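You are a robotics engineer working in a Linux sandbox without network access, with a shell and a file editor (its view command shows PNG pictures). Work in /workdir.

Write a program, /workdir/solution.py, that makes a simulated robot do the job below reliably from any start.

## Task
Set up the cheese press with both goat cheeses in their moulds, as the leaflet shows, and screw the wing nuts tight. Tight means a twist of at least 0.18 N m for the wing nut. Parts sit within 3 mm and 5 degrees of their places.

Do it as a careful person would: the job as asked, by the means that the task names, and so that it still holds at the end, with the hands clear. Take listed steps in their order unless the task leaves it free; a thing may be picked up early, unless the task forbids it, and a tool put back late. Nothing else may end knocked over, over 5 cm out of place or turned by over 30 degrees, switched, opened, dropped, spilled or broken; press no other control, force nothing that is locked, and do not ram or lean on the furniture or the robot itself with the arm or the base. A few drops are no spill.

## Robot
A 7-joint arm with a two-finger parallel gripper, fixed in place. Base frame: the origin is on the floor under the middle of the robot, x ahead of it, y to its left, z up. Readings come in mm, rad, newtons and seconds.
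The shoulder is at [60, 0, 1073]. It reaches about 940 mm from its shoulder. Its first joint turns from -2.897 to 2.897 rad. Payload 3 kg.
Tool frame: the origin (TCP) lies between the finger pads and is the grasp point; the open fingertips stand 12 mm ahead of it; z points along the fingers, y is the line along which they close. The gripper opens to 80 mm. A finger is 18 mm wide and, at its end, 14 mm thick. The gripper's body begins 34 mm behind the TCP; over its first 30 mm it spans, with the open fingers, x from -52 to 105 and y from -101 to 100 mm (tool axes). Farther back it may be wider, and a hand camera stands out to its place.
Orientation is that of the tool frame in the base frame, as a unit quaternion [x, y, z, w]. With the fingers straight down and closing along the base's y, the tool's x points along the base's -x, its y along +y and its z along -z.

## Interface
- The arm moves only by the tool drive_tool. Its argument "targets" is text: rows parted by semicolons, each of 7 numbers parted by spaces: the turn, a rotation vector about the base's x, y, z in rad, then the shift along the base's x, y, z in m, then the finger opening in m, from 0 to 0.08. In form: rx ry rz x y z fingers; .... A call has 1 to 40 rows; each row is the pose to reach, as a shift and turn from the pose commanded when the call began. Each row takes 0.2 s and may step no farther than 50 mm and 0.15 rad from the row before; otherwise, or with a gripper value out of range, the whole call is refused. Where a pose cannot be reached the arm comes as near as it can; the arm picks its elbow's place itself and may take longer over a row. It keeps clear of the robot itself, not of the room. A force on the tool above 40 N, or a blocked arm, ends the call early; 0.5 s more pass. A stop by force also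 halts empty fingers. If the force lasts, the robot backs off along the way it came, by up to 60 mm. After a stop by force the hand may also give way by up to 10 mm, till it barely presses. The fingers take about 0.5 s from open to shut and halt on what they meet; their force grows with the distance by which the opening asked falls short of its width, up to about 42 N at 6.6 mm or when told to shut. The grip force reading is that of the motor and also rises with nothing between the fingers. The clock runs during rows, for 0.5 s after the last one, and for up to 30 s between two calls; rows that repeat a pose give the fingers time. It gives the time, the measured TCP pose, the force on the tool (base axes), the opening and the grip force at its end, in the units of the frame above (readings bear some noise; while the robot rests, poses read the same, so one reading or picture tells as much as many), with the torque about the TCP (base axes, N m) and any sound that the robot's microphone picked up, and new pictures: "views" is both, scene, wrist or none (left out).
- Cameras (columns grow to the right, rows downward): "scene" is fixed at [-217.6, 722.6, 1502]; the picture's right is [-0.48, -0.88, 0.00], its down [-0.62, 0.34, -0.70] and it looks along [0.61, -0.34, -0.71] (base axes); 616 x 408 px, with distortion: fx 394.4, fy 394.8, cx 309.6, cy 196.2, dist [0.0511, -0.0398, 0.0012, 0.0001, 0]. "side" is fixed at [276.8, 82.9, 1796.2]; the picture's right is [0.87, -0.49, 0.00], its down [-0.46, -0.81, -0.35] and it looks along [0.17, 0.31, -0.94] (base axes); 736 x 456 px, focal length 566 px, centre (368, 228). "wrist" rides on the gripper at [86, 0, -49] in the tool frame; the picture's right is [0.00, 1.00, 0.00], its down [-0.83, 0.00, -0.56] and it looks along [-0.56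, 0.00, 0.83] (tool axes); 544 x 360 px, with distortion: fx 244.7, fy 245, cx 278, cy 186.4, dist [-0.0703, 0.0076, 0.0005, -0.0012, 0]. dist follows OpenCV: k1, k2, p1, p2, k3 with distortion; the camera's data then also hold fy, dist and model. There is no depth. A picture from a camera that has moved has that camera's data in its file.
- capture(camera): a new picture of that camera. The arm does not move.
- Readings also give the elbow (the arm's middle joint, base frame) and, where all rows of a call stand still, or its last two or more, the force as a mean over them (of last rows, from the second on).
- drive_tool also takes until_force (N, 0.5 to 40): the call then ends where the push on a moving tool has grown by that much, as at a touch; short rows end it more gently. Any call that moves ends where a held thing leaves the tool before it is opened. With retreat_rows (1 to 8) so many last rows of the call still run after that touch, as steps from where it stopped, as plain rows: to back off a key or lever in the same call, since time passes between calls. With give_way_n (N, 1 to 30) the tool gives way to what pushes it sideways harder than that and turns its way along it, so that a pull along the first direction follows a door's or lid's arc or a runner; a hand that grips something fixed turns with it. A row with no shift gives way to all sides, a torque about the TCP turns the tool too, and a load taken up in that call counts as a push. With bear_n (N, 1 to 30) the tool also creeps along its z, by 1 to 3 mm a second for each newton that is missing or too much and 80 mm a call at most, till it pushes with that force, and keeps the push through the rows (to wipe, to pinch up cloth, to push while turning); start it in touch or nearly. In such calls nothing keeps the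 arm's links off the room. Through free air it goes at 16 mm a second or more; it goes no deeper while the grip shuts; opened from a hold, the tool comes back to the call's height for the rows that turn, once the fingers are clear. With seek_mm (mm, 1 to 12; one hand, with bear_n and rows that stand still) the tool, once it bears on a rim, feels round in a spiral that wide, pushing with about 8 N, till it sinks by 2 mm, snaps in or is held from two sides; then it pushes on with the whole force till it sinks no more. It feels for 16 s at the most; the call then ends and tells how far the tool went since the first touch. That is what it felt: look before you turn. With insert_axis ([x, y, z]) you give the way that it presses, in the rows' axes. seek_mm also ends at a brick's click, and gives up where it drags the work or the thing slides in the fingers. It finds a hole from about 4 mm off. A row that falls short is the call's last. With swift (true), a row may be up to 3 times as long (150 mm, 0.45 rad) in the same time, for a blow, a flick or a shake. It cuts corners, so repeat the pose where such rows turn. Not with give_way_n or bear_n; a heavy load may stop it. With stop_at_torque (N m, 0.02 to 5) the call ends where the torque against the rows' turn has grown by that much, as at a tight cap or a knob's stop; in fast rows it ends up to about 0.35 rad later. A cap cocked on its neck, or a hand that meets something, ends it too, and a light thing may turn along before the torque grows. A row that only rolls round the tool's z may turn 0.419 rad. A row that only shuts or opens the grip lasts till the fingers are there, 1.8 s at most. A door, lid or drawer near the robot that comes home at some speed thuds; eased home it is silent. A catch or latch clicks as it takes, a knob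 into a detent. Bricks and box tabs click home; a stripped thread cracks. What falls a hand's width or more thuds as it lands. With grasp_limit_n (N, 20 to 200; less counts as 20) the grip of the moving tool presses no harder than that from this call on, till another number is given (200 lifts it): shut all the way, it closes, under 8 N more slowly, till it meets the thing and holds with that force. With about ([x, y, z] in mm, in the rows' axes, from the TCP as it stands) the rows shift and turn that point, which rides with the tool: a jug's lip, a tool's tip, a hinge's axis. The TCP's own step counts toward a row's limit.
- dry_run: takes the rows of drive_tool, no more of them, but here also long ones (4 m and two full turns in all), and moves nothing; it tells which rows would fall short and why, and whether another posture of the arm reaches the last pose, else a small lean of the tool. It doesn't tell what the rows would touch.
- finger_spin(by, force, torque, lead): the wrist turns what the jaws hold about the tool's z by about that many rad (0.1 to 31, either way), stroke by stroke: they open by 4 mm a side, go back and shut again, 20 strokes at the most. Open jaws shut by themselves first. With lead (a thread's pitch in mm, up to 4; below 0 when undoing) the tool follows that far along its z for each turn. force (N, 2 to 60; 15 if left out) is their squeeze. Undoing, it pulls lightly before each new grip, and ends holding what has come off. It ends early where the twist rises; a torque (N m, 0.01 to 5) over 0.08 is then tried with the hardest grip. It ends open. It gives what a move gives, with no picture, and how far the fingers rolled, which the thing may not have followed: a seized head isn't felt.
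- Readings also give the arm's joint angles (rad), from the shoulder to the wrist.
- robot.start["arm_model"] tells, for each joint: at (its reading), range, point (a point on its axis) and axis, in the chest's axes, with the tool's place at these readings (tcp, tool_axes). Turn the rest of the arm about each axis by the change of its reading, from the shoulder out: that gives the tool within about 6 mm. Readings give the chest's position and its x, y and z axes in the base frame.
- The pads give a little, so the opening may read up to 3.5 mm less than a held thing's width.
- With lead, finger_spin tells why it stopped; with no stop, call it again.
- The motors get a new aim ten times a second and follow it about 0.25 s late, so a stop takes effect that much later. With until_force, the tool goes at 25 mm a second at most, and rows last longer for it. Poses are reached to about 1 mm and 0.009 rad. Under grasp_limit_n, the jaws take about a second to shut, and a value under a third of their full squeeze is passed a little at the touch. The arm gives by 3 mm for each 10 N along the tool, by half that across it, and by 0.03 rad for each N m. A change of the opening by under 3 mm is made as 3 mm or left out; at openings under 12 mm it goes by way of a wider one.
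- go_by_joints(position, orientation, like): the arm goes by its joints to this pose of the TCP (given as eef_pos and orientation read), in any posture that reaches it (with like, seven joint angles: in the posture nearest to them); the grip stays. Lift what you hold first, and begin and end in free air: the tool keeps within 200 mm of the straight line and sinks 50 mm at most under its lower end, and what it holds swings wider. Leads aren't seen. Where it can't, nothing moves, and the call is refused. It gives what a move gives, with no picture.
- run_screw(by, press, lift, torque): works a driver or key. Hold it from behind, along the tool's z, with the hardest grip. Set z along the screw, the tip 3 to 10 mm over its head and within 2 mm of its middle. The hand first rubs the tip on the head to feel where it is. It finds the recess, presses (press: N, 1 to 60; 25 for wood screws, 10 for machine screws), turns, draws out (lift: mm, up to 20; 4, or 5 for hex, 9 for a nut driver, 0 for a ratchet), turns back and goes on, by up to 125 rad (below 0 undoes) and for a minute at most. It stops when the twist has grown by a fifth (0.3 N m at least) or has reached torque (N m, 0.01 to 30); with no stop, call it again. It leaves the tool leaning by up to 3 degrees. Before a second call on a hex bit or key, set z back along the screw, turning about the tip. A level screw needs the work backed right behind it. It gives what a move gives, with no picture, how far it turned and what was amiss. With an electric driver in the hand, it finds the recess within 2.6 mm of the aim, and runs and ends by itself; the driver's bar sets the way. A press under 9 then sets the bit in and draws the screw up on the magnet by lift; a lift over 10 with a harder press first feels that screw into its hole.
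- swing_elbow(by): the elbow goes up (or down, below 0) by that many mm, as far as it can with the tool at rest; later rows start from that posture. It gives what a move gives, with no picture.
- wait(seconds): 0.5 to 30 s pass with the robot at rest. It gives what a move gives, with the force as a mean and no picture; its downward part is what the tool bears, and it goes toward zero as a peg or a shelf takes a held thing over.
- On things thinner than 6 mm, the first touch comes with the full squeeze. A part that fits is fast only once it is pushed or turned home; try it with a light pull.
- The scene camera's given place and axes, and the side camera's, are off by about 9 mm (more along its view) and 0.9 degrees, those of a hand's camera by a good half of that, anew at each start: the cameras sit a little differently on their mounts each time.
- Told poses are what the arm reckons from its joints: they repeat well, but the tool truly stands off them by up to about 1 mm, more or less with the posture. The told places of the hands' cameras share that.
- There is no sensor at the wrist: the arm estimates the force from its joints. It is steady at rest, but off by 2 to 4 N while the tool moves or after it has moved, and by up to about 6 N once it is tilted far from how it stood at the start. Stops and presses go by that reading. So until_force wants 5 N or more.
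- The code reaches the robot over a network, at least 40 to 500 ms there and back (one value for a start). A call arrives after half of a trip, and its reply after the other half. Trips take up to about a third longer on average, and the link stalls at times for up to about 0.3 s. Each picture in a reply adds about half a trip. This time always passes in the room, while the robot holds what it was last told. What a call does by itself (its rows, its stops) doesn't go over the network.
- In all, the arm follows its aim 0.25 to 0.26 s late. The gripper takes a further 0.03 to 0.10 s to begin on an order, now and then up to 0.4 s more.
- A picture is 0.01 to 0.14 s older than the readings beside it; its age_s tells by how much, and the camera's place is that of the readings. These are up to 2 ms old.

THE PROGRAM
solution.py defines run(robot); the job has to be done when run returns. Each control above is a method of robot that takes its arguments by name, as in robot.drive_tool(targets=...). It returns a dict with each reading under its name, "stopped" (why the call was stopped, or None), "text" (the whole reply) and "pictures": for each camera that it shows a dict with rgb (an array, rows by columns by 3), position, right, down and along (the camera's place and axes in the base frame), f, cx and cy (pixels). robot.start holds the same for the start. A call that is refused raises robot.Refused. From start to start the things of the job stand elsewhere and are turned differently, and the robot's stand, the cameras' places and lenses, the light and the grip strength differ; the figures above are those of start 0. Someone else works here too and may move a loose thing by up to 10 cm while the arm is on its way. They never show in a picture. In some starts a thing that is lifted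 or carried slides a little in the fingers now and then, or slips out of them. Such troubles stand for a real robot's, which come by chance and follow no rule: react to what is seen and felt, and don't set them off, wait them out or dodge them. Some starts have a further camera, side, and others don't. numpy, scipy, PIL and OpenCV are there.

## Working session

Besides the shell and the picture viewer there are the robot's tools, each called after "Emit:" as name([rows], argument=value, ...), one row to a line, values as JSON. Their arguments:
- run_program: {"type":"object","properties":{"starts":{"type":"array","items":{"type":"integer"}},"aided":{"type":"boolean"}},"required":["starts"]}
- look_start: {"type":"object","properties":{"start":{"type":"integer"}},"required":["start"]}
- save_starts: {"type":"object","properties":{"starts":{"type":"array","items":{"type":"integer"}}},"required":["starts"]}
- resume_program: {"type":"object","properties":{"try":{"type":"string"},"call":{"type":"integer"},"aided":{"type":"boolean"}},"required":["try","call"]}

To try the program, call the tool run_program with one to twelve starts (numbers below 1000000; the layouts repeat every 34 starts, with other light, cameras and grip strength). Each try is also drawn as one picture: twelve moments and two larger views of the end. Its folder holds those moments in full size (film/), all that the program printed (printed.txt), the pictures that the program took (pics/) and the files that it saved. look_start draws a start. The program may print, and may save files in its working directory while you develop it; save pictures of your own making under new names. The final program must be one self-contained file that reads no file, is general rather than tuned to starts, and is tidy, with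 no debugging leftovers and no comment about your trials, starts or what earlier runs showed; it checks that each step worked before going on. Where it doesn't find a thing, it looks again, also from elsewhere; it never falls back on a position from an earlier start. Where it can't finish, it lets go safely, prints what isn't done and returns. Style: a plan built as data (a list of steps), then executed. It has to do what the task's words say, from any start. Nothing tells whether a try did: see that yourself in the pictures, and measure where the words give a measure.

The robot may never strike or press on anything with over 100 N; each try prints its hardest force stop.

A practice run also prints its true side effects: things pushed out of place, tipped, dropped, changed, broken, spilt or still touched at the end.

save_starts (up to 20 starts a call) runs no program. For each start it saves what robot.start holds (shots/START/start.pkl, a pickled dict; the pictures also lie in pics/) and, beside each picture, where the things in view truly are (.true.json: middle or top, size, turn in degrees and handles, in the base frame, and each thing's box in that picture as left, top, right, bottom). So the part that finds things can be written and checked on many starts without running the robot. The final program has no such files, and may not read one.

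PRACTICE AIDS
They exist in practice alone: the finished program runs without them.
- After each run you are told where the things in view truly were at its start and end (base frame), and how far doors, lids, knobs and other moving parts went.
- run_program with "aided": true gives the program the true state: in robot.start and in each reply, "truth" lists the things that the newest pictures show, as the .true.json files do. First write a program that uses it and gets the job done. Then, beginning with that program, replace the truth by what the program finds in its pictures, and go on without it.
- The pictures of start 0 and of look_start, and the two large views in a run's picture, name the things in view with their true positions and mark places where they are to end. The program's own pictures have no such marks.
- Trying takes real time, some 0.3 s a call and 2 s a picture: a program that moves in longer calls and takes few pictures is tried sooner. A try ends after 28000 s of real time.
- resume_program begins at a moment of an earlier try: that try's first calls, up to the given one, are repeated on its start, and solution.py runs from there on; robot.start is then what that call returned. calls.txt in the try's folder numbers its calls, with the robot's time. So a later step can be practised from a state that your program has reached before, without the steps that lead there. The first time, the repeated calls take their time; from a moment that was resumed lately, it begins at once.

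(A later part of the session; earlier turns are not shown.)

```bash
cd /workdir && cat src/d_find.py src/e_arm.py
```

```text
# ---------------------------------------------------------------- finding things

class Palette:
    """The colours of the materials, as mean and spread of the tint, taken relative to the green of the base."""
    TINTS = {
        "table": ((0.71, 0.213, 0.22), (0.07, 0.02, 0.2)),
        "base": ((0.02, 0.0, 0.0), (0.16, 0.07, 0.4)),
        "board": ((0.03, 0.223, 0.0), (0.06, 0.02, 0.25)),
        "leaflet": ((0.29, 0.227, 0.6), (0.06, 0.025, 0.22)),
        "pan": ((0.235, 0.243, 0.2), (0.055, 0.02, 0.35)),
        "mould": ((0.165, 0.235, 0.4), (0.055, 0.02, 0.4)),
        "cheese": ((0.39, 0.206, 0.68), (0.085, 0.022, 0.27)),
        "follower": ((0.78, 0.221, 0.4), (0.1, 0.02, 0.24)),
        "bar": ((0.87, 0.246, 0.05), (0.09, 0.022, 0.24)),
        "nut": ((1.25, 0.04, 0.0), (0.3, 0.09, 0.5)),
    }

    def __init__(self):
        self.green, self.tints = np.array([-0.28, -0.245, 4.67]), dict(self.TINTS)

    def adapt(self, base, views):
        """Take the light's colour from the base, and the table's colour from the strip before it."""
        def tint(xs, ys, z):
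            points = base.pose([(x, y, z) for x in np.linspace(*xs, 15) for y in np.linspace(*ys, 6)])
            return np.median(np.vstack([sample(v.tint, v.project(points[v.unobstructed(points)])) for v in views]), 0)
        self.green = tint((-80, 80), (-40, 40), BASE_H)
        self.tints["table"] = (tint((-250, 250), (-170, -100), 0) - self.green, self.TINTS["table"][1])

    def share(self, kind, tint):
        """How likely the tints are those of that kind of thing rather than of what it lies on."""
        def closeness(name):
            mean, spread = self.tints[name]
            return np.exp(-0.5 * np.square((tint - np.float32(self.green + mean)) / np.float32(spread)).sum(-1))
        material = kind.split()[-1]
        return closeness(material) / (sum(closeness(name) for name in {material, "table", "board"}) + 0.04)

    def match(self, thing, views, others):
        """The mean share of the thing's own colour over what the views show of it."""
        points = thing.pose(thing.shape.core)
        others = [o for o in others if o is not thing]
        tints = [sample(v.tint, v.project(points[v.unobstructed(points, others)])) for v in views]
        shares = self.share(thing.kind, np.vstack(tints + [np.zeros((0, 3))]))
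        return shares.mean() if len(shares) else 0.0


class Search:
    """Looks for one kind of thing within reach (along x and y) of a pose on the table."""
    CELL = 3.0

    def __init__(self, kind, views, others, palette, middle, reach):
        self.kind, self.views, self.others, self.palette, self.middle = kind, views, list(others), palette, middle
        self.grid = np.moveaxis(np.mgrid[-reach[0]:reach[0]:self.CELL, -reach[1]:reach[1]:self.CELL, :1], 0, -1)[:, :, 0]
        tall = [o for o in others if "board" not in o.kind or "board" in kind]
        frees = [1.0 - view.cover(tall) for view in views]
        self.votes = [np.float32(np.dstack([palette.share(kind, v.tint) * free, free])) for v, free in zip(views, frees)]

    def overhead(self, z):
        """What the views agree on at that height: the share of the colour, and the edges' doubled direction."""
        total = np.zeros(self.grid.shape[:2] + (4,), np.float32)
        points = self.middle(self.grid + Z * z)
        for view, vote in zip(self.views, self.votes):
            uv = view.project(points)
            seen, shades = sample(vote, uv) * view.inside(uv)[..., None], sample(view.shades, uv)
            gx, gy = (cv2.Scharr(shades, cv2.CV_32F, *d, scale=1 / 32) for d in ((0, 1), (1, 0)))
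            xx, yy, xy = (cv2.transform(a * b, np.ones((1, 3))) for a, b in ((gx, gx), (gy, gy), (gx, gy)))
            gain = seen[..., 1] / (xx + yy + 0.05 ** 2)
            total += np.dstack([seen, (xx - yy) * gain, 2 * xy * gain])
        return [total[..., i] / (total[..., 1] + 0.5) for i in (0, 2, 3)]

    def peaks(self, score, least):
        found = np.argwhere((score == cv2.dilate(score, np.ones((9, 9)))) & (score > max(least, 0.12 * score.max())))
        return sorted(map(tuple, found), key=lambda peak: -score[peak])[:6]

    def upright(self):
        """Groups of poses to start from, around the places where the shape's cross-sections match."""
        kind = KINDS[self.kind]
        half = int(min(kind.shape.radius * 1.2 + 15, 230) / self.CELL)
        patch = np.moveaxis(np.mgrid[-half:half + 1, -half:half + 1, :1], 0, -1).reshape(-1, 3) * self.CELL
        scores = np.zeros((len(kind.levels), len(kind.yaws)) + self.grid.shape[:2], np.float32)
        for z in kind.sections:
            layers = [self.overhead(level + z) for level in kind.levels]
            section = np.float32(kind.shape.distance(patch + Z * z)).reshape(2 * half + 1, -1)
            for i, yaw in enumerate(kind.yaws):
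                distance = cv2.warpAffine(section, cv2.getRotationMatrix2D((half, half), yaw, 1), section.shape,
                                          borderValue=99)
                nx, ny = np.gradient(distance.clip(None, 20), self.CELL)
                inside, ring = distance < self.CELL / 2, (distance > 4) & (distance < 14)
                band = np.exp(-0.5 * (distance / 2.5) ** 2)
                band /= (band * (nx * nx + ny * ny)).sum()
                kernels = inside / inside.sum() - 0.5 * ring / ring.sum(), band * (nx * nx - ny * ny), band * 2 * nx * ny
                for j, layer in enumerate(layers):
                    colour, a, b = (cv2.filter2D(image, -1, kernel, borderType=cv2.BORDER_CONSTANT)
                                    for image, kernel in zip(layer, kernels))
                    scores[j, i] += colour.clip(0) * (a + b + 0.03).clip(0)
        for x, y in self.peaks(scores.max((0, 1)), 0.01):
            j, i = np.unravel_index(scores[..., x, y].argmax(), scores.shape[:2])
            pose = self.middle @ Pose(turn(Z, kind.yaws[i]), self.grid[x, y] + Z * kind.levels[j])
            yield leanings(self.kind, pose)

    def tumbled(self):
        """Groups of poses to start from, in all attitudes, around the patches of the thing's colour."""
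        shape = KINDS[self.kind].shape
        height = BOARD_H / 2 + 0.4 * shape.radius
        patches = cv2.GaussianBlur(self.overhead(height)[0], (0, 0), 0.45 * shape.radius / self.CELL)
        for peak in self.peaks(patches, 0.12):
            yield attitudes(self.kind, self.middle(self.grid[peak] + Z * height))

    def find(self, count):
        """Up to so many things that the views bear out."""
        kind, found = KINDS[self.kind], []
        for groups, reach in [(self.upright, max(5, kind.shape.radius / 22))] * bool(kind.sections) + [(self.tumbled, 9)] * bool(kind.tumbles):
            for poses in groups():
                centre = poses[0](kind.shape.centre)
                if any(np.linalg.norm(t.centre() - centre) < 0.7 * kind.shape.radius for t in found):
                    continue
                thing = best_fit(self.kind, poses, self.views, self.others + found, self.palette, reach)
                if thing.quality > 0.3 and not any(thing.overlaps(o) for o in self.others + found):
                    found = sorted(found + [thing], key=lambda t: -t.quality)[:count]
                if len(found) == count and found[-1].quality > 0.42:
                    return found
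        return found


def leanings(kind, pose):
    """The pose, and others near it: slid along its length, or leaning as on a board's edge."""
    length, width, height = KINDS[kind].shape.corners.max(0)
    top = Pose(p=Z * height)
    slides = [Pose(p=X * k * length / 14) for k in (-3, -2, -1, 1, 2, 3) if length > 90]
    leans = [top @ Pose(turn(X, 220 * i / width) @ turn(Y, 260 * j / length)) @ top.inv()
             for i in range(-2, 3) for j in range(-2, 3) if 0 < i * i + j * j < 8 and not KINDS[kind].flat]
    return [pose] + [pose @ change for change in slides + leans]


def attitudes(kind, centre):
    """Poses in all the ways in which a thing may lie with its middle there."""
    turns = [turn(Z, yaw) @ turn(X, tilt) for tilt in KINDS[kind].tumbles for yaw in range(0, 360 if tilt else 180, 30)]
    return [Pose(R, centre - R @ KINDS[kind].shape.centre) for R in turns]


def best_views(thing, views, count=5):
    """The views that show most of the thing, from nearest."""
    points = thing.pose(thing.shape.core)
    worth = [v.unobstructed(points).mean() / np.linalg.norm(v.pose().p - thing.centre()) for v in views]
    return [views[i] for i in np.argsort(worth)[::-1][:count] if worth[i] > 0.25 * max(worth)]


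def best_fit(kind, poses, views, others, palette, reach=5):
    """The thing, fitted from each of the poses, at the one whose edges and colour the views bear out best."""
    trials = [Thing(kind, pose) for pose in poses]
    views = best_views(trials[0], views)
    for reaches, keep in (((reach, 0.75 * reach, 3.5), 6), ((3.5, 3, 2, 1.4, 1, 1), 1)):
        for thing in trials:
            fit([thing], views, others, reaches)
            thing.edges,thing.colour=support(thing, views, others)[0],palette.match(thing, views, others)
            thing.quality = thing.edges * min(1, thing.colour / 0.5) ** 0.5
        trials = sorted(trials, key=lambda thing: -thing.quality)[:keep]
    return trials[0]


# ---------------------------------------------------------------- the arm

DOWN = np.diag([-1.0, 1.0, -1.0])
OPEN, RELEASE = 80.0, 9.0


class Setback(Exception):
    """A step did not go as it should; the text says what was seen or felt."""


class Kinematics:
    """Works out joint angles for many tool poses at once."""

    def __init__(self, start):
        model = start["arm_model"]
        chest = Pose(np.transpose(start["chest axes"]), start["chest position"])
        self.at, self.range = np.array(model["at"]), np.array(model["range"])
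        self.points, self.axes = chest(model["point"]), unit(np.array(model["axis"])) @ chest.R.T
        self.tool = Pose(Rotation.from_quat(start["orientation"]).as_matrix(), start["eef_pos"])
        self.shoulder = self.points[0]

    def chain(self, q):
        R, p = np.tile(np.eye(3), (len(q), 1, 1)), np.zeros((len(q), 3))
        axes, points = [], []
        for axis, point, change in zip(self.axes, self.points, (q - self.at).T):
            axes.append(R @ axis)
            points.append(R @ point + p)
            R = R @ Rotation.from_rotvec(change[:, None] * axis).as_matrix()
            p = points[-1] - R @ point
        return R @ self.tool.R, R @ self.tool.p + p, np.stack(axes, 1), np.stack(points, 1)

    def azimuth(self, p):
        return heading((p - self.shoulder).T)

    def upright_at(self, p, yaw=0.0):
        """Fingers straight down at p, with the camera toward the robot when yaw is 0."""
        return Pose(turn(Z, self.azimuth(np.asarray(p)) + yaw) @ DOWN, p)

    def solve(self, poses):
        """Joint angles with the elbow up, and how far they stay from their stops (below 0: out of reach)."""
        goal_R, goal_p = np.array([pose.R for pose in poses]), np.array([pose.p for pose in poses])
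        q = np.tile([0.0, 0.5, 0.0, 1.8, 0.0, 0.85, 0.0], (len(poses), 1))
        q[:, 0] = np.radians(self.azimuth(goal_p))
        low, high = self.range.T.copy()
        low[3], middle = 0.5, self.range[6].mean()
        for i in range(24):
            R, p, axes, points = self.chain(q)
            miss = np.c_[(goal_p - p) / 400, Rotation.from_matrix(goal_R @ R.transpose(0, 2, 1)).as_rotvec()]
            if i == 0:
                spin = goal_R.transpose(0, 2, 1) @ R
                q[:, 6] -= np.arctan2(spin[:, 1, 0] - spin[:, 0, 1], spin[:, 0, 0] + spin[:, 1, 1])
                continue
            rates = np.concatenate([np.cross(axes, p[:, None] - points) / 400, axes], 2)
            rates[:, 2] = 0
            step = rates @ np.linalg.solve(rates.transpose(0, 2, 1) @ rates + 0.05 * 0.7 ** i * np.eye(6), miss[..., None])
            q[:, :6] = (q[:, :6] + step[:, :6, 0].clip(-0.4, 0.4)).clip(low[:6], high[:6])
            q[:, 6] = (q[:, 6] + step[:, 6, 0] - middle + np.pi) % (2 * np.pi) + middle - np.pi
        error = np.linalg.norm(miss, axis=1)
        return q, np.where(error < 0.002, np.minimum(q - low, high - q).min(1), -error - 0.1)


class Hand:
    """Drives the tool and keeps its latest readings."""

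    def __init__(self, robot):
        self.robot, self.arm, self.mount = robot, Kinematics(robot.start), Mount()
        self.opening, self.bias = OPEN, Pose()
        self.read(robot.start)

    def read(self, reply):
        self.reply, self.view = reply, None
        told = Pose(Rotation.from_quat(reply["orientation"]).as_matrix(), reply["eef_pos"])
        self.pose = Pose(self.bias.R @ told.R, told.p + self.bias.p)
        self.width, self.force = reply["grip_width"], np.array(reply["wrist_force"])
        self.joints = np.array(reply["joint angles"])
        if "wrist" in (reply.get("pictures") or {}):
            self.see(reply["pictures"]["wrist"])

    def see(self, picture):
        """The camera's told place is finer than the tool's, so it also corrects the latter."""
        self.view = View(picture, self.mount, self.width)
        seen = self.view.tool()
        self.bias = self.bias.nudged(0.5 * self.pose.step_to(seen))
        self.pose = seen
        return self.view

    def look(self):
        return self.view or self.see(self.robot.capture(camera="wrist")["pictures"]["wrist"])

    def drive(self, poses, openings=None, **options):
        """Run through the poses, one a row, and tell why the robot stopped early, if it did."""
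        openings = [self.opening] * len(poses) if openings is None else openings
        for first in range(0, len(poses), 40):
            rows = [np.r_[self.pose.step_to(pose) * (1, 1, 1, 1e-3, 1e-3, 1e-3), opening / 1000]
                    for pose, opening in zip(poses[first:first + 40], openings[first:])]
            extra = {k: v for k, v in options.items() if k != "views" or first + 40 >= len(poses)}
            self.read(self.robot.drive_tool(targets=";".join(" ".join(f"{v:.6f}" for v in row) for row in rows), **extra))
            self.opening = openings[first + len(rows) - 1]
            if self.reply["stopped"]:
                break
        return self.reply["stopped"]

    def line(self, goal, pace=30.0, settle=1, **options):
        return self.drive(between(self.pose, goal, pace) + [goal] * settle, **options)

    def grip(self, opening, rows=2, **options):
        return self.drive([self.pose] * rows, [float(np.clip(opening, 0, OPEN))] * rows, **options)


def between(a, b, pace=30.0, twist=None, ease=False):
    """Poses along the straight way from a to b; twist is the roll about the tool's z, in degrees."""
    swing = shortest_turn(a.R[:, 2], b.R[:, 2])
    rest = (swing @ a.R).T @ b.R
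    roll = heading(rest[:, 0])
    if twist is not None:
        roll += 360 * round((twist - roll) / 360)
    swing = Rotation.from_matrix(swing).as_rotvec()
    count = max(np.linalg.norm(b.p - a.p) / pace, np.hypot(np.linalg.norm(swing), np.radians(roll)) / 0.13, 1)
    speeds = np.ones(int(np.ceil(count)))
    if ease and count > 2:
        speeds = np.r_[0.4, speeds, 0.4]
    return [Pose(Rotation.from_rotvec(swing * t).as_matrix() @ a.R @ turn(Z, roll * t), a.p + (b.p - a.p) * t)
            for t in np.cumsum(speeds) / speeds.sum()]
```

```bash
cd /workdir && cat src/f_room.py src/g_bench.py
```

```text
# ---------------------------------------------------------------- keeping clear

def shell(front, back, spacing):
    """Points on the skin of a block between two rectangles, each given as (x0, x1, y0, y1, z)."""
    front, back = np.array(front, float), np.array(back, float)
    depths = np.linspace(0, 1, int(abs(back[4] - front[4]) / spacing) + 2)
    points = []
    for t in depths:
        x0, x1, y0, y1, z = front + (back - front) * t
        points += [(x, y, z) for x in np.linspace(x0, x1, int((x1 - x0) / spacing) + 2)
                   for y in np.linspace(y0, y1, int((y1 - y0) / spacing) + 2)
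                   if t in (0, 1) or x in (x0, x1) or y in (y0, y1)]
    return np.array(points)


FINGER_SKIN = np.vstack([shell((-9, 9, 0, 14, 12), (-9, 9, 0, 15, -6), 5),
                         shell((-10, 10, 4, 16, -8), (-10.5, 10.5, 2, 26, -34), 8)])
BODY_SKIN = np.vstack([shell((-20, 20, -101, 101, -34), (-31, 31, -102, 102, -100), 11),
                       shell((-52, -20, -17, 17, -40), (-52, -20, -17, 17, -85), 11),
                       shell((-34, 34, -102, 102, -105), (-45, 45, -95, 95, -150), 25),
                       shell((-45, 45, -45, 45, -105), (-55, 55, -55, 55, -260), 30),
                       NOMINAL_MOUNT(shell((-14, 14, -14, 14, 1), (-14, 14, -14, 14, -27), 10)),
                       np.linspace((86, 0, -58), (30, 0, -88), 8)])
BALL = unit(np.array([(x, y, z) for x in (-1, 0, 1) for y in (-1, 0, 1) for z in (-1, 0) if x or y or z], float))


def placed(points, poses):
    return points @ np.array([pose.R.T for pose in poses]) + np.array([pose.p for pose in poses])[:, None]


def column(body, pose, xy, grow):
    """The heights at which upright lines through xy enter and leave a convex body."""
    normals = body.planes[:, :3] @ pose.R.T
    rest = xy @ normals[:, :2].T + (body.planes[:, 3] - normals @ pose.p - grow)
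    level = -rest / np.where(np.abs(normals[:, 2]) < 1e-6, 1e-6, normals[:, 2])
    roof = normals[:, 2] > -1e-6
    return level[..., ~roof].max(-1), level[..., roof].min(-1)


def finger_points(poses, opening):
    skin = FINGER_SKIN + Y * opening / 2
    return placed(np.vstack([skin, skin * (1, -1, 1)]), poses)


class Relief:
    """The height of everything on the table. What is clear of it may also rise or sink there straight."""
    CELL = 1.5
    MARGINS = np.array([0, 1.5, 3, 4.5, 6, 9, 12, 18])

    def __init__(self, things, table_z):
        self.table_z = table_z
        corners = np.vstack([[(600, 0, 0)]] + [t.pose(t.shape.corners) for t in things])[:, :2]
        self.origin = corners.min(0) - 30
        top = np.full(((corners.max(0) + 30 - self.origin) / self.CELL).astype(int), table_z, np.float32)
        for thing in things:
            for body, *hollows in thing.shape.solids:
                cells = ((thing.pose(body.corners)[:, :2] - self.origin) / self.CELL).astype(int)
                window = tuple(slice(a, b + 2) for a, b in zip(cells.min(0), cells.max(0)))
                xy = np.moveaxis(np.mgrid[window], 0, -1) * self.CELL + self.origin
                low, high = column(body, thing.pose, xy, 0.3)
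                for hollow in hollows:
                    floor, roof = column(hollow, thing.pose, xy, 0.3)
                    high = np.where((roof >= high - 0.01) & (hollow.distance(
                        thing.pose.inv()(np.dstack([xy, high - 3]))) < -0.5), floor, high)
                top[window] = np.maximum(top[window], np.where(high > low, high - 0.3, 0))
        discs = [cv2.getStructuringElement(cv2.MORPH_ELLIPSE, (2 * round(m / self.CELL) + 1,) * 2) for m in self.MARGINS]
        self.tops = np.stack([cv2.dilate(top, disc) for disc in discs], -1)

    def heights(self, points):
        cells = np.rint((points[..., :2] - self.origin) / self.CELL).astype(int).clip(0, np.array(self.tops.shape[:2]) - 1)
        return self.tops[cells[..., 0], cells[..., 1]]

    def room(self, points, above=np.inf):
        """For each set of points, the widest margin that it keeps (-1 if none); upward, no more than above."""
        gaps = (points[..., 2:] - self.heights(points)).min(-2)
        return np.r_[-1, self.MARGINS][(gaps >= np.minimum(self.MARGINS, above).clip(0.7)).sum(-1)]

    def finger_room(self, poses, opening, above=1.0):
        return self.room(finger_points(poses, opening), above)

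    def shortfall(self, points, margin=1):
        """For each set of points, how far it must rise to just touch the heights widened by MARGINS[margin]."""
        return (self.heights(points)[..., margin] - points[..., 2]).max(-1)

    def arm_room(self, arm, poses):
        """Joint angles for the poses, their distance from the stops, and the margin kept by hand and forearm."""
        joints, slack = arm.solve(poses)
        points = arm.chain(joints)[3]
        links = [points[:, 4:5] + (points[:, 3:4] - points[:, 4:5]) * t + BALL * 85 for t in (0, 0.3, 0.6)]
        return joints, slack, self.room(np.concatenate([placed(BODY_SKIN, poses)] + links, 1))


def route(hand, goal, relief, load=None, pace=38.0):
    """Poses that take the tool up, across and down to the goal, clear of everything; load: points it carries."""
    here = hand.pose
    change = np.degrees(hand.arm.solve([goal])[0][0] - hand.joints)
    twist = change[6] - change[0] - change[2]
    inward = unit((hand.arm.shoulder - (here.p + goal.p) / 2) * (1, 1, 0))
    lowest = max(here.p[2], goal.p[2])
    far = np.linalg.norm((goal.p - here.p)[:2]) > 100
    for rise, detour in sorted(((r, d) for r in (0, 15, 30, 50, 75, 100, 130, 170, 230, 300) for d in (0, 80, 160, -100)),
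                               key=lambda way: way[0] + abs(way[1])):
        top, over = (pose.shifted(Z * (lowest + rise - pose.p[2])) for pose in (here, goal))
        across = between(top, over, pace, twist, ease=True)
        bows = np.sin(np.linspace(0, np.pi, len(across) + 1)[1:]) * min(abs(detour), 8 * len(across)) * np.sign(detour)
        across = [pose.shifted(inward * bow) for pose, bow in zip(across, bows)]
        fine = [step for a, b in zip([top] + across, across) for step in between(a, b, 13)]
        points = finger_points(fine, hand.opening)
        if load is not None:
            points = np.concatenate([points, placed(load, fine)], 1)
        if relief.room(points).min() < 12 or (far and points[..., 2].min() < relief.table_z + LOOSE_HEIGHT):
            continue
        joints, slack, room = relief.arm_room(hand.arm, fine)
        if slack.min() > 0.02 and room.min() >= 12 and np.abs(np.diff(joints, axis=0)).max(initial=0) < 1:
            up = between(here, top, pace, ease=True) if top.p[2] - here.p[2] > 1 else []
            down = between(over, goal, pace, ease=True) if over.p[2] - goal.p[2] > 1 else []
            return up + across + down
    return None


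def viewpoint(arm, target, distance, yaw, lean):
    """The tool pose that aims the camera at the target; lean tips the fingers away from the robot."""
    R = turn(Z, arm.azimuth(target)) @ turn(Y, -lean) @ turn(Z, yaw) @ DOWN
    return Pose(R, target - R @ NOMINAL_MOUNT(Z * distance))


# ---------------------------------------------------------------- what stands where

INVENTORY = {"leaflet": 1, "mould board": 1, "curd board": 1, "pan": 1, "mould": 2, "cheese": 2, "bar": 1,
             "follower": 2, "nut": 2}


class Bench:
    """The things on the table, kept up to date from the hand camera's pictures."""

    def __init__(self, hand):
        self.hand, self.arm, self.palette = hand, hand.arm, Palette()
        self.things, self.views, self.table_z = [], [], TABLE_Z
        self.base = None

    def of_kind(self, kind):
        return [t for t in self.things if t.kind == kind]

    def others(self, thing):
        return [t for t in self.things if t is not thing]

    def relief(self, without=None):
        return Relief(self.others(without), self.table_z)

    def ground(self, p):
        """A level pose on the table under p, turned as the press is."""
        return Pose(turn(Z, heading(self.base.pose.R[:, 0])), (p[0], p[1], self.table_z))

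    def go(self, goal, relief=None, load=None, opening=None):
        """Move to the goal and take a picture there."""
        self.hand.opening = self.hand.opening if opening is None else opening
        way = route(self.hand, goal, relief or self.relief(), load)
        if way is None:
            raise Setback("there is no clear way for the hand")
        stopped = self.hand.drive(way + [goal], views="wrist")
        if stopped:
            raise Setback(f"the hand was stopped on its way ({stopped})")
        self.views.append(self.hand.look())
        return self.views[-1]

    def look_at(self, target, distance, relief=None, unlike=(), subject=None):
        """Take a picture of the target, from about that far and from another side than the poses in unlike."""
        relief = relief or self.relief()
        poses = [viewpoint(self.arm, target, distance * k, yaw, lean) for k in (1, 1.25, 1.6, 2.1)
                 for yaw in range(-80, 190, 20) for lean in (-20, 0, 20, 40)]
        joints, slack, room = relief.arm_room(self.arm, poses)
        eyes = np.array([pose(NOMINAL_MOUNT.p) for pose in poses]) - target
        costs = np.linalg.norm(eyes, axis=1) / distance * 2 + 0.25 * np.abs(joints - self.hand.joints).max(1)
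        costs += 4 * (0.72 - unit(eyes)[:, 2]).clip(0)
        for pose in unlike:
            costs += 6 * (unit(eyes) @ unit(pose(NOMINAL_MOUNT.p) - target) - 0.7).clip(0)
        clear = (slack > 0.2) & (room >= 18) & (relief.finger_room(poses, OPEN, np.inf) >= 18)
        order = [i for i in np.argsort(costs) if clear[i]]
        if subject:
            points = subject.pose(subject.shape.core)
            shown = {i: unhidden(points, eyes[i] + target, self.others(subject)).mean() for i in order[:40]}
            order = sorted(shown, key=lambda i: costs[i] - 3 * shown[i])
        for i in order[:6]:
            if route(self.hand, poses[i], relief):
                return self.go(poses[i], relief, opening=OPEN)
        raise Setback("there is no place to look from")

    def overlook(self, zones, yaw, lean):
        """Take a picture of each zone from above everything."""
        ceiling = Relief([], self.table_z + LEAFLET_H)
        for zone in sorted(zones, key=lambda z: np.linalg.norm(z - self.hand.pose.p)):
            poses = [viewpoint(self.arm, zone, distance, yaw, lean) for distance in range(300, 640, 10)]
            slack = self.arm.solve(poses)[1]
            high = [pose for pose, s in zip(poses, slack) if pose.p[2] > ceiling.table_z + 42 and s > 0.05]
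            relief = self.relief() if self.of_kind("leaflet") else ceiling
            if high and route(self.hand, high[0], relief):
                self.go(high[0], relief, opening=OPEN)

    def find_base(self):
        ceiling = Relief([], TABLE_Z + LEAFLET_H)
        self.hand.line(self.hand.pose.shifted(Z * max(1100 - self.hand.pose.p[2], 1)))
        for azimuth, radius in ((15, 430), (-25, 480), (55, 480), (15, 620), (-70, 430), (100, 430)):
            spot = self.arm.shoulder * (1, 1, 0) + turn(Z, azimuth) @ X * radius
            self.go(self.arm.upright_at(spot + Z * 1130), ceiling)
            middle = Pose(turn(Z, azimuth), spot * 1.1 + Z * TABLE_Z)
            for base in Search("base", self.views[-2:], [], self.palette, middle, (380, 560)).find(1):
                away = base.pose.R[:, 1] @ (base.pose.p - self.arm.shoulder) > 0
                base.pose = Pose(turn(Z, heading(base.pose.R[:, 0]) + 180 * (not away)), (*base.pose.p[:2], TABLE_Z))
                return base
        raise Setback("the press's base is nowhere to be seen")

    def survey(self):
        """Find the base, learn on it how the camera sits, and find everything else."""
        self.base = self.find_base()
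        self.things = [self.base]
        zones = self.base.pose([(-290, 40, 0), (0, 40, 0), (270, 50, 0)])
        self.overlook(zones, 0, 0)
        self.overlook(zones, 140, 20)
        fit([self.base], self.views, reaches=(20, 16, 12, 9, 6, 4, 3, 2), mount=self.hand.mount)
        self.palette.adapt(self.base, self.views)
        self.complete(["leaflet"])
        far_views, close = list(self.views), []
        relief = Relief(self.things, self.table_z + (LOOSE_HEIGHT if self.of_kind("leaflet") else LEAFLET_H))
        for _ in range(3):
            close.append(self.look_at(self.base.pose(Z * 45), 210, relief, [view.tool() for view in close]))
        fit([self.base], self.views, reaches=(8, 6, 4, 3, 2, 2, 1.5, 1, 1), mount=self.hand.mount)
        if support(self.base, close)[0] < 0.45:
            raise Setback("the pictures of the base do not agree with one another")
        self.views = far_views
        self.complete(INVENTORY)

    def missing(self, kinds):
        return [kind for kind in kinds if len(self.of_kind(kind)) < INVENTORY[kind]]

    def search(self, kinds, middle, reach):
        for kind in self.missing(kinds):
            search = Search(kind, self.views[-9:], self.things, self.palette, self.ground(middle), reach)
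            self.things += search.find(INVENTORY[kind] - len(self.of_kind(kind)))

    def complete(self, kinds):
        """Search the pictures for what is missing of these kinds, and take more of them while anything is."""
        for zones, yaw, lean in (([], 0, 0), ([(-300, 60), (0, 90), (290, 70)], 70, 10),
                                 ([(-380, 150), (-330, -120), (0, -140), (330, -120), (380, 150)], -30, 10)):
            if self.missing(kinds):
                self.overlook([self.base.pose((u, v, 0)) for u, v in zones], yaw, lean)
                self.search(kinds, self.base.pose(Y * 40), (570, 330))

    def refit(self, thing, hold=3.0, held=()):
        """Fit a thing to the pictures, and tell how well the latest bears it out (None: it does not show there)."""
        others = self.others(thing) + list(held)
        if support(thing, self.views[-1:], others)[1] < 2 * thing.shape.radius:
            return None
        trial = Thing(thing.kind, thing.pose)
        fit([trial], best_views(thing, self.views), others, (3, 2, 1.4, 1, 1), hold)
        share = support(trial, self.views[-1:], others)[0]
        if share > 0.35:
            thing.pose = trial.pose
        return share

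    def review(self, thing):
        """Check in the latest picture that the thing is where it was."""
        share = self.refit(thing)
        if share is not None and share < 0.4:
            raise Setback(f"the {thing.kind} is not where it was")

    def inspect(self, thing):
        """Look at a thing closely from two sides and return it as it now stands."""
        self.views = []
        for _ in range(2):
            self.look_at(thing.centre(), 130 + 0.6 * thing.shape.radius, None, [v.tool() for v in self.views], thing)
        upright = KINDS[thing.kind].sections and thing.pose.tilt() < 40
        poses = leanings(thing.kind, thing.pose) if upright else [thing.pose] + attitudes(thing.kind, thing.centre())
        found = best_fit(thing.kind, poses, self.views, self.others(thing), self.palette)
        thing.pose, thing.quality = found.pose, found.quality
        return thing

    def refind(self, thing):
        """Look for a thing that is not where it was: nearby first, then everywhere."""
        print(f"The {thing.kind} is not where it was; looking for it.")
        self.things, self.views = self.others(thing), []
        centre, before = thing.centre(), list(self.things)
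        relief = Relief(self.things, self.table_z + LOOSE_HEIGHT)
        for _ in range(2):
            self.look_at(centre, 270, relief, [view.tool() for view in self.views])
        self.search([thing.kind], centre, [140 + thing.shape.radius] * 2)
        self.complete([thing.kind])
        for found in self.things[len(before):]:
            return found
        raise Setback(f"the {thing.kind} is nowhere to be seen")
```

```bash
cd /workdir && cat src/h_grips.py src/i_moves.py dev/exp1.py dev/trace.py dev/mock.py dev/lib.py; cat mk.sh build.sh; tail -15 runs/009_start0/calls.txt; ls runs/009_start0
```

```text
# ---------------------------------------------------------------- ways to hold the parts

class Grip:
    """The tool's pose in a part's frame, the width that it holds there, and how little it is liked."""

    def __init__(self, pose, width, cost=0.0, gap=7.0):
        self.pose, self.width, self.cost, self.opening = pose, width, cost, width + 2 * gap


def pinch(x, y, tips, yaw, pitch):
    """Fingers from above, leaning by pitch about the line on which they close, with their lowest corner at tips."""
    R, lean = turn(Z, yaw) @ DOWN @ turn(Y, pitch), np.radians(pitch)
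    return Pose(R, (x, y, tips + 7 * np.cos(lean) + 9 * abs(np.sin(lean))) - 5 * R[:, 2])


def round_grips(width, tips, steepest):
    return [Grip(pinch(0, 0, tips, yaw, pitch), width, (pitch / 18) ** 2)
            for yaw in range(0, 360, 15) for pitch in range(-steepest, steepest + 1, 10)]


GRIPS = {
    "pan": [Grip(pinch(x, side * 38, 6, yaw, pitch), 2, (pitch / 15) ** 2 + abs(x) / 3, gap)
            for x in (0, -4, 4) for side in SIDES for yaw in (0, 180) for pitch in range(-40, 41, 10) for gap in (6, 3.5)],
    "mould": round_grips(56, MOULD_H - 18, 60),
    "cheese": round_grips(46, CHEESE_H - 14, 60),
    "follower": round_grips(22, FOLLOWER_H - 15, 60),
    "bar": [Grip(pinch(x * side, 0, 3, 90 + 90 * side, pitch), 30, (pitch / 15) ** 2 + abs(x - 28) / 20)
            for x in range(-56, 57, 14) for side in SIDES for pitch in range(-40, 41, 10)],
}


# ---------------------------------------------------------------- picking up and putting down

class Mover:
    """Carries one part at a time."""

    def __init__(self, bench):
        self.bench, self.hand = bench, bench.hand
        self.held = self.in_hand = self.grip = None

    def strain(self, tools, opening, relief):
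        """A cost for each tool pose: low where there is room and the joints are free, infinite where it can't be."""
        fingers = relief.finger_room(tools, opening)
        slack, room = relief.arm_room(self.hand.arm, tools)[1:]
        cost = 6 / fingers.clip(1) + 15 / room.clip(1) + 0.35 / slack.clip(0.01, 0.8)
        return np.where((fingers >= 1.5) & (room >= 4.5) & (slack > 0.03), cost, np.inf)

    def landing(self, seats, in_hand, width, relief, drop):
        """The cheapest of the seats for a part so held: its cost, its index, and the tool's pose for letting go."""
        tools = [seat @ in_hand.inv() for seat in seats]
        rises = (relief.shortfall(finger_points(tools, width + RELEASE)) + 2).clip(0, drop)
        tools = [tool.shifted(Z * rise) for tool, rise in zip(tools, rises)]
        costs = self.strain(tools, width + RELEASE, relief) + rises / 10
        return costs.min(), costs.argmin(), tools[costs.argmin()]

    def choose(self, thing, grips, seats, drop):
        """The grip that serves best both to take the thing and to put it on one of the seats, if any does."""
        around, without = self.bench.relief(), self.bench.relief(thing)
        costs = np.array([grip.cost for grip in grips])
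        for opening in {grip.opening for grip in grips}:
            group = [i for i, grip in enumerate(grips) if grip.opening == opening]
            costs[group] += self.strain([thing.pose @ grips[i].pose for i in group], opening, around)
        best, choice = np.inf, None
        for i in np.argsort(costs)[:120]:
            if costs[i] + 2 < best:
                cost = costs[i] + self.landing(seats, grips[i].pose.inv(), grips[i].width, without, drop)[0]
                if cost < best:
                    best, choice = cost, grips[i]
        return choice

    def take(self, thing, grip):
        hand, bench = self.hand, self.bench
        tool = thing.pose @ grip.pose
        rise = thing.pose(thing.shape.corners)[:, 2].max() + 14 - finger_points([tool], grip.opening)[..., 2].min()
        bench.go(tool.shifted(Z * rise), opening=grip.opening)
        bench.review(thing)
        tool = thing.pose @ grip.pose
        if hand.drive(between(hand.pose, tool.shifted(Z * (rise - 3)), 10) + between(tool.shifted(Z * (rise - 3)), tool, 10)
                      + [tool], until_force=8):
            raise Setback(f"the fingers met something on their way down to the {thing.kind}")
        bench.views = []
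        self.squeeze(thing.kind, grip.width)
        if not -4.5 < hand.width - grip.width < 2.5:
            raise Setback(f"the fingers closed to {hand.width:.0f} mm on the {thing.kind}, not to {grip.width:.0f} mm")
        self.held, self.grip, self.in_hand = thing, grip, hand.pose.inv() @ thing.pose
        bench.things.remove(thing)
        stopped = hand.line(hand.pose.shifted(Z * 20), 6)
        if stopped:
            raise Setback(f"the {thing.kind} did not come up ({stopped})")

    def squeeze(self, kind, width):
        if kind == "cheese":
            self.hand.grip(width - 2, 3)
        else:
            self.hand.grip(0, grasp_limit_n=20 if kind == "mould" else 200)

    def examine(self):
        """See from the latest picture how the held part sits in the fingers."""
        thing, view = self.held, self.hand.look()
        thing.pose = self.hand.pose @ self.in_hand
        fit([thing], [view], (), (3, 2, 1.4, 1, 1), hold=8)
        thing.quality = support(thing, [view])[0]
        self.in_hand = self.hand.pose.inv() @ thing.pose

    def put(self, seats, guides, drop=0.0, force=12.0):
        """Lower the held part onto the best of its seats; seats() follows the guides as they are seen afresh."""
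        hand, bench, thing = self.hand, self.bench, self.held
        relief = bench.relief()
        cost, index, tool = self.landing(seats(), self.in_hand, self.grip.width, relief, drop)
        if cost == np.inf:
            raise Setback(f"the {thing.kind} can't be put down as it is held")
        load = self.in_hand(thing.shape.skin)
        rise = max(relief.shortfall(tool(load), 4), 0) + 8
        bench.go(tool.shifted(Z * rise), relief, load)
        self.examine()
        for guide in guides:
            bench.refit(guide, 20, [thing])
        tool = self.landing([seats()[index]], self.in_hand, self.grip.width, bench.relief(), drop)[2]
        above = tool.shifted(Z * (hand.pose.p[2] - tool.p[2]))
        hand.line(above, 8, settle=0)
        hand.line(tool.shifted(-Z * (1.0 if drop < 20 else 0)), 8, until_force=force)
        return hand.pose.p[2] - tool.p[2], seats()[index]

    def let_go(self, seat):
        hand, thing = self.hand, self.held
        hand.grip(self.grip.width + RELEASE)
        thing.pose, self.held, self.bench.views = seat, None, []
        self.bench.things.append(thing)
        hand.line(hand.pose.shifted(Z * 45), 12, views="wrist")
        self.bench.views.append(hand.look())
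def transfer(rec,bench,mover,thing,seats,guides,drop=0):
    p0=thing.pose; bench.inspect(thing); log('INSPECT',thing.kind,'q%.2f'%thing.quality,fp(p0,thing.pose),versus(rec,thing))
    grip=mover.choose(thing,GRIPS[thing.kind],seats(),drop); p0=thing.pose
    log('GRIP',f1(grip.pose.p),'pitch %.0f'%angle(grip.pose.R[:,2],-Z))
    mover.take(thing,grip); log('TAKEN',fp(p0,thing.pose)); h0=mover.in_hand
    gap,seat=mover.put(seats,guides,drop); log('PUT gap %.1f'%gap,'q%.2f'%thing.quality,'inhand',fp(h0,mover.in_hand))
    mover.let_go(seat); q=bench.refit(thing); log('AFTER',q,fp(seat,thing.pose),versus(rec,thing)); thing.fixed=True
def run(robot):
    rec,bench,S=load_state(robot,'/workdir/runs/008_start0/state_survey.pkl'); hand=bench.hand; mover=Mover(bench)
    try:
        B=bench.base; loose=lambda k:min((t for t in bench.of_kind(k) if not getattr(t,'fixed',0)),key=lambda t:np.linalg.norm(t.pose.p-hand.arm.shoulder))
        spin=lambda p,step:[p@Pose(turn(Z,a)) for a in range(0,360,step)]
        transfer(rec,bench,mover,loose('pan'),lambda:spin(B.pose@Pose(p=Z*BASE_H),180),[B]); save_state(rec,bench,'pan')
        M=[]
        for s in SIDES:
            M.append(loose('mould')); transfer(rec,bench,mover,M[-1],lambda:spin(B.pose@Pose(p=(s*SEAT_X,0,BASE_H+FLOOR_H)),15),[B])
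        save_state(rec,bench,'moulds')
        over=lambda m,z:spin(Pose(p=(*m.pose(Z*MOULD_H)[:2],B.pose.p[2]+BASE_H+FLOOR_H+z)),15)
        for m in M: transfer(rec,bench,mover,loose('cheese'),lambda:over(m,0),[m],45)
        save_state(rec,bench,'cheeses')
        for m in M: transfer(rec,bench,mover,loose('follower'),lambda:over(m,CHEESE_H),[m],10)
        save_state(rec,bench,'followers')
        transfer(rec,bench,mover,loose('bar'),lambda:spin(B.pose@Pose(p=Z*(BASE_H+FLOOR_H+CHEESE_H+FOLLOWER_H)),180),[B])
        save_state(rec,bench,'bar')
    except Exception:
        import traceback; print(traceback.format_exc()[-900:])
    rec.save()


# ---- dev only: record every call, log, checkpoints
import pickle as _pk, time as _tm, sys as _sys, os as _os
_LOG=open('log.txt','w'); _T0=_tm.time()
def log(*a):
    print('%4.0f'%(_tm.time()-_T0),*a,file=_LOG,flush=True)
def f1(v): return '['+' '.join('%.1f'%x for x in np.ravel(v))+']'
def fp(a,b):
    s=a.step_to(b); return 'd'+f1(s[3:])+' r'+f1(np.degrees(s[:3]))
class Rec:
    def __init__(s,robot,n=0):
        s.robot,s.start,s.Refused,s.n,s.tape,s.truth=robot,robot.start,robot.Refused,n,[('start',{},robot.start)],[]
    def __getattr__(s,name):
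        def call(**k):
            s.n+=1
            r=getattr(s.robot,name)(**k); s.tape.append((name,k,r))
            if r.get('truth'): s.truth=r['truth']
            o={a:b for a,b in k.items() if a!='targets'}
            rows=k['targets'].count(';')+1 if 'targets' in k else ''
            if 'eef_pos' in r: log(f'#{s.n}',name[:5],rows,o or '','t%.0f'%r['time_s'],f1(r['eef_pos']),'F'+f1(r['wrist_force']),'M%.2f'%r['moment'][2],'w%.1f g%.1f'%(r['grip_width'],r['gripper_force']),'q3 %.2f q7 %.2f'%(r['joint angles'][2],r['joint angles'][6]),r['stopped'] or '',*[f'{a}={r[a]}' for a in r if 'sound' in a])
            return r
        return call
    def save(s): _pk.dump(s.tape,open('tape.pkl','wb'))
_NAMES={'cheese press base':'base','whey pan':'pan','cheese mould':'mould','fresh goat cheese':'cheese','wooden follower':'follower','pressure bar':'bar','wing nut':'nut'}
def versus(rec,t):
    c=[x for x in rec.truth if _NAMES.get(x['name'])==t.kind]
    if not c: return ''
    x=min(c,key=lambda x:np.linalg.norm(x['centre']-t.centre()))
    return 'err'+f1(t.centre()-x['centre'])+' tilt %.1f/%d'%(t.pose.tilt(),x['tilt'])
def save_state(rec,bench,name,**extra):
    h=bench.hand
    _pk.dump(dict(n=rec.n,start={k:v for k,v in rec.start.items() if k!='pictures'},things=[(t.kind,t.pose.R,t.pose.p,t.quality,getattr(t,'fixed',False)) for t in bench.things],mount=(h.mount.error.R,h.mount.error.p),bias=(h.bias.R,h.bias.p),opening=h.opening,green=bench.palette.green,tints=bench.palette.tints,table_z=bench.table_z,**extra),open(f'state_{name}.pkl','wb'))
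    log('STATE',name,'call',rec.n)
def load_state(robot,path):
    S=_pk.load(open(path,'rb')); rec=Rec(robot,S['n']); rec.start=S['start']; hand=Hand(rec); hand.mount.error=Pose(*S['mount']); hand.bias=Pose(*S['bias']); hand.opening=S['opening']; hand.read(robot.start)
    bench=Bench(hand); bench.palette.green,bench.palette.tints,bench.table_z=S['green'],S['tints'],S['table_z']
    for k,R,p,q,fx in S['things']:
        t=Thing(k,Pose(R,p)); t.quality,t.fixed=q,fx; bench.things.append(t)
    bench.base=bench.of_kind('base')[0]
    return rec,bench,S
# kinematic mock: runs the program's logic with perfect knowledge and blank pictures
import sys,pickle,os,time,numpy as np
os.chdir('/workdir/tmp'); sys.path.insert(0,'/workdir')
import solution as S
from solution import Pose,Rotation,Z,X,Y,turn
class Mock:
    class Refused(Exception): pass
    def __init__(s,start,now=None):
        s.start=now or start; s.arm=S.Kinematics(start); r=s.start; s.pose=Pose(Rotation.from_quat(r['orientation']).as_matrix(),r['eef_pos']); s.w=80.; s.t=0; s.block=0; s.worst=9
        s.pic=dict(pickle.load(open('/workdir/shots/0/start.pkl','rb'))['pictures']['wrist']); s.pic['rgb']=s.pic['rgb']*0+128; s.pics=0
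    def reply(s,views=None,stopped=None):
        q,sl=s.arm.solve([s.pose]); r={'time_s':s.t,'eef_pos':list(s.pose.p),'orientation':list(Rotation.from_matrix(s.pose.R).as_quat()),'grip_width':s.w,'gripper_force':0,'wrist_force':[0,0,0],'moment':[0,0,0],'joint angles':list(q[0]),'stopped':stopped,'text':'','pictures':{}}
        if sl[0]<0: print('UNREACHABLE',s.pose.p)
        if views:
            c=s.pose@S.NOMINAL_MOUNT; s.pics+=1; r['pictures']['wrist']=dict(s.pic,position=c.p,right=c.R[:,0],down=c.R[:,1],along=c.R[:,2])
        return r
    def capture(s,camera): return s.reply(camera)
    def wait(s,seconds): s.t+=seconds; return s.reply()
    def drive_tool(s,targets,views=None,**k):
        rows=np.array([r.split() for r in targets.split(';')],float); assert len(rows)<=40; prev=s.pose
        for r in rows:
            p=s.pose.nudged(r[:6]*(1,1,1,1e3,1e3,1e3)); d=prev.step_to(p); a=np.linalg.norm(d[:3]); roll=abs(d[:3]@p.R[:,2])>0.999*a
            assert np.linalg.norm(d[3:])<=50 and a<=(0.419 if roll else 0.15) and 0<=r[6]<=.08,(d,r); prev=p
        s.pose=p; s.w=max(rows[-1,6]*1000,s.block); s.t+=.2*len(rows)+.8
        if rows[-1,6]*1000>s.block+3: s.block=0
        return s.reply(views)
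def stub(robot):
    S.support=lambda *a,**k:(0.8,1000.); S.fit=lambda *a,**k:None; S.Palette.match=lambda *a:1.0
    sq=S.Mover.__dict__.get('_sq') or S.Mover.squeeze; S.Mover._sq=sq
    def squeeze(self,kind,width): robot.block=width-1; return sq(self,kind,width)
    S.Mover.squeeze=squeeze
if __name__=='__main__':
    tape=pickle.load(open(sys.argv[1]+'/tape.pkl','rb')); n=int(sys.argv[2])
    robot=Mock(pickle.load(open('/workdir/shots/0/start.pkl','rb')),[r for a,k,r in tape][n]); stub(robot); t=time.time(); S.run(robot); print('mock done',robot.t,robot.pics,time.time()-t)
import sys,pickle,glob,time; sys.path[:0]=['/workdir/dev','/workdir/tmp']
exec(compile(''.join(open(f).read() for f in sorted(glob.glob('/workdir/src/[a-y]_*.py'))),'all','exec'))
from mont import mont
np.set_printoptions(precision=3,suppress=True,linewidth=200)
def draw(things,view,s=4,crop=None,others=(),r=1):
    im=cv2.resize(view.rgb[...,::-1].astype(np.uint8),None,fx=s,fy=s,interpolation=cv2.INTER_CUBIC); al=[]
    for t in things:
        c=Contour(t,view,others); al.append(c.uv)
        for u in (c.uv+.5)*s-.5: cv2.circle(im,(int(round(u[0])),int(round(u[1]))),r,(0,0,255),-1)
    if crop:
        al=np.vstack(al)
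        if len(al)==0: return im[:100,:100]*0
        c=(al.min(0)+al.max(0))/2*s; h=int((al.max(0)-al.min(0)).max()*s/2+crop*s)
        im=cv2.getRectSubPix(im,(2*h,2*h),tuple(map(float,c)))
    return im
def dataset(f,GT={}):
    if not GT: GT.update(pickle.load(open('/workdir/tmp/gt.pkl','rb')))
    D=pickle.load(open(f,'rb')); M=Mount(); M.error=Pose().nudged(GT[f][0])
    return [View(p,M,80) for n,p,t in D],[Thing(k,Pose(R,p)) for k,R,p,q,t in GT[f][1]],M
FILES=sorted(glob.glob('/workdir/runs/00[56]_start*/data.pkl'))
#!/bin/bash
cd /workdir; cat dev/trace.py $1 > tmp/main.py; ./build.sh tmp/main.py; (cd tmp; python3 -c "import sys; sys.path.insert(0,'..'); import solution"); date -u
#!/bin/bash
cd /workdir; cat src/[a-y]_*.py ${1:-src/z_run.py} > solution.py
85 273.3 s drive_tool
86 275.7 s drive_tool
87 277.1 s drive_tool
88 278.9 s drive_tool
89 284.0 s drive_tool
90 288.4 s drive_tool
91 295.0 s drive_tool
92 297.3 s drive_tool
93 298.8 s drive_tool
94 300.6 s drive_tool
95 308.6 s drive_tool
96 310.0 s drive_tool
97 311.5 s drive_tool
98 313.4 s drive_tool
99 315.3 s drive_tool
calls.txt
film
film.png
log.txt
pics
printed.txt
solution.py
state_bar.pkl
state_cheeses.pkl
state_followers.pkl
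state_moulds.pkl
state_pan.pkl
tape.pkl
```

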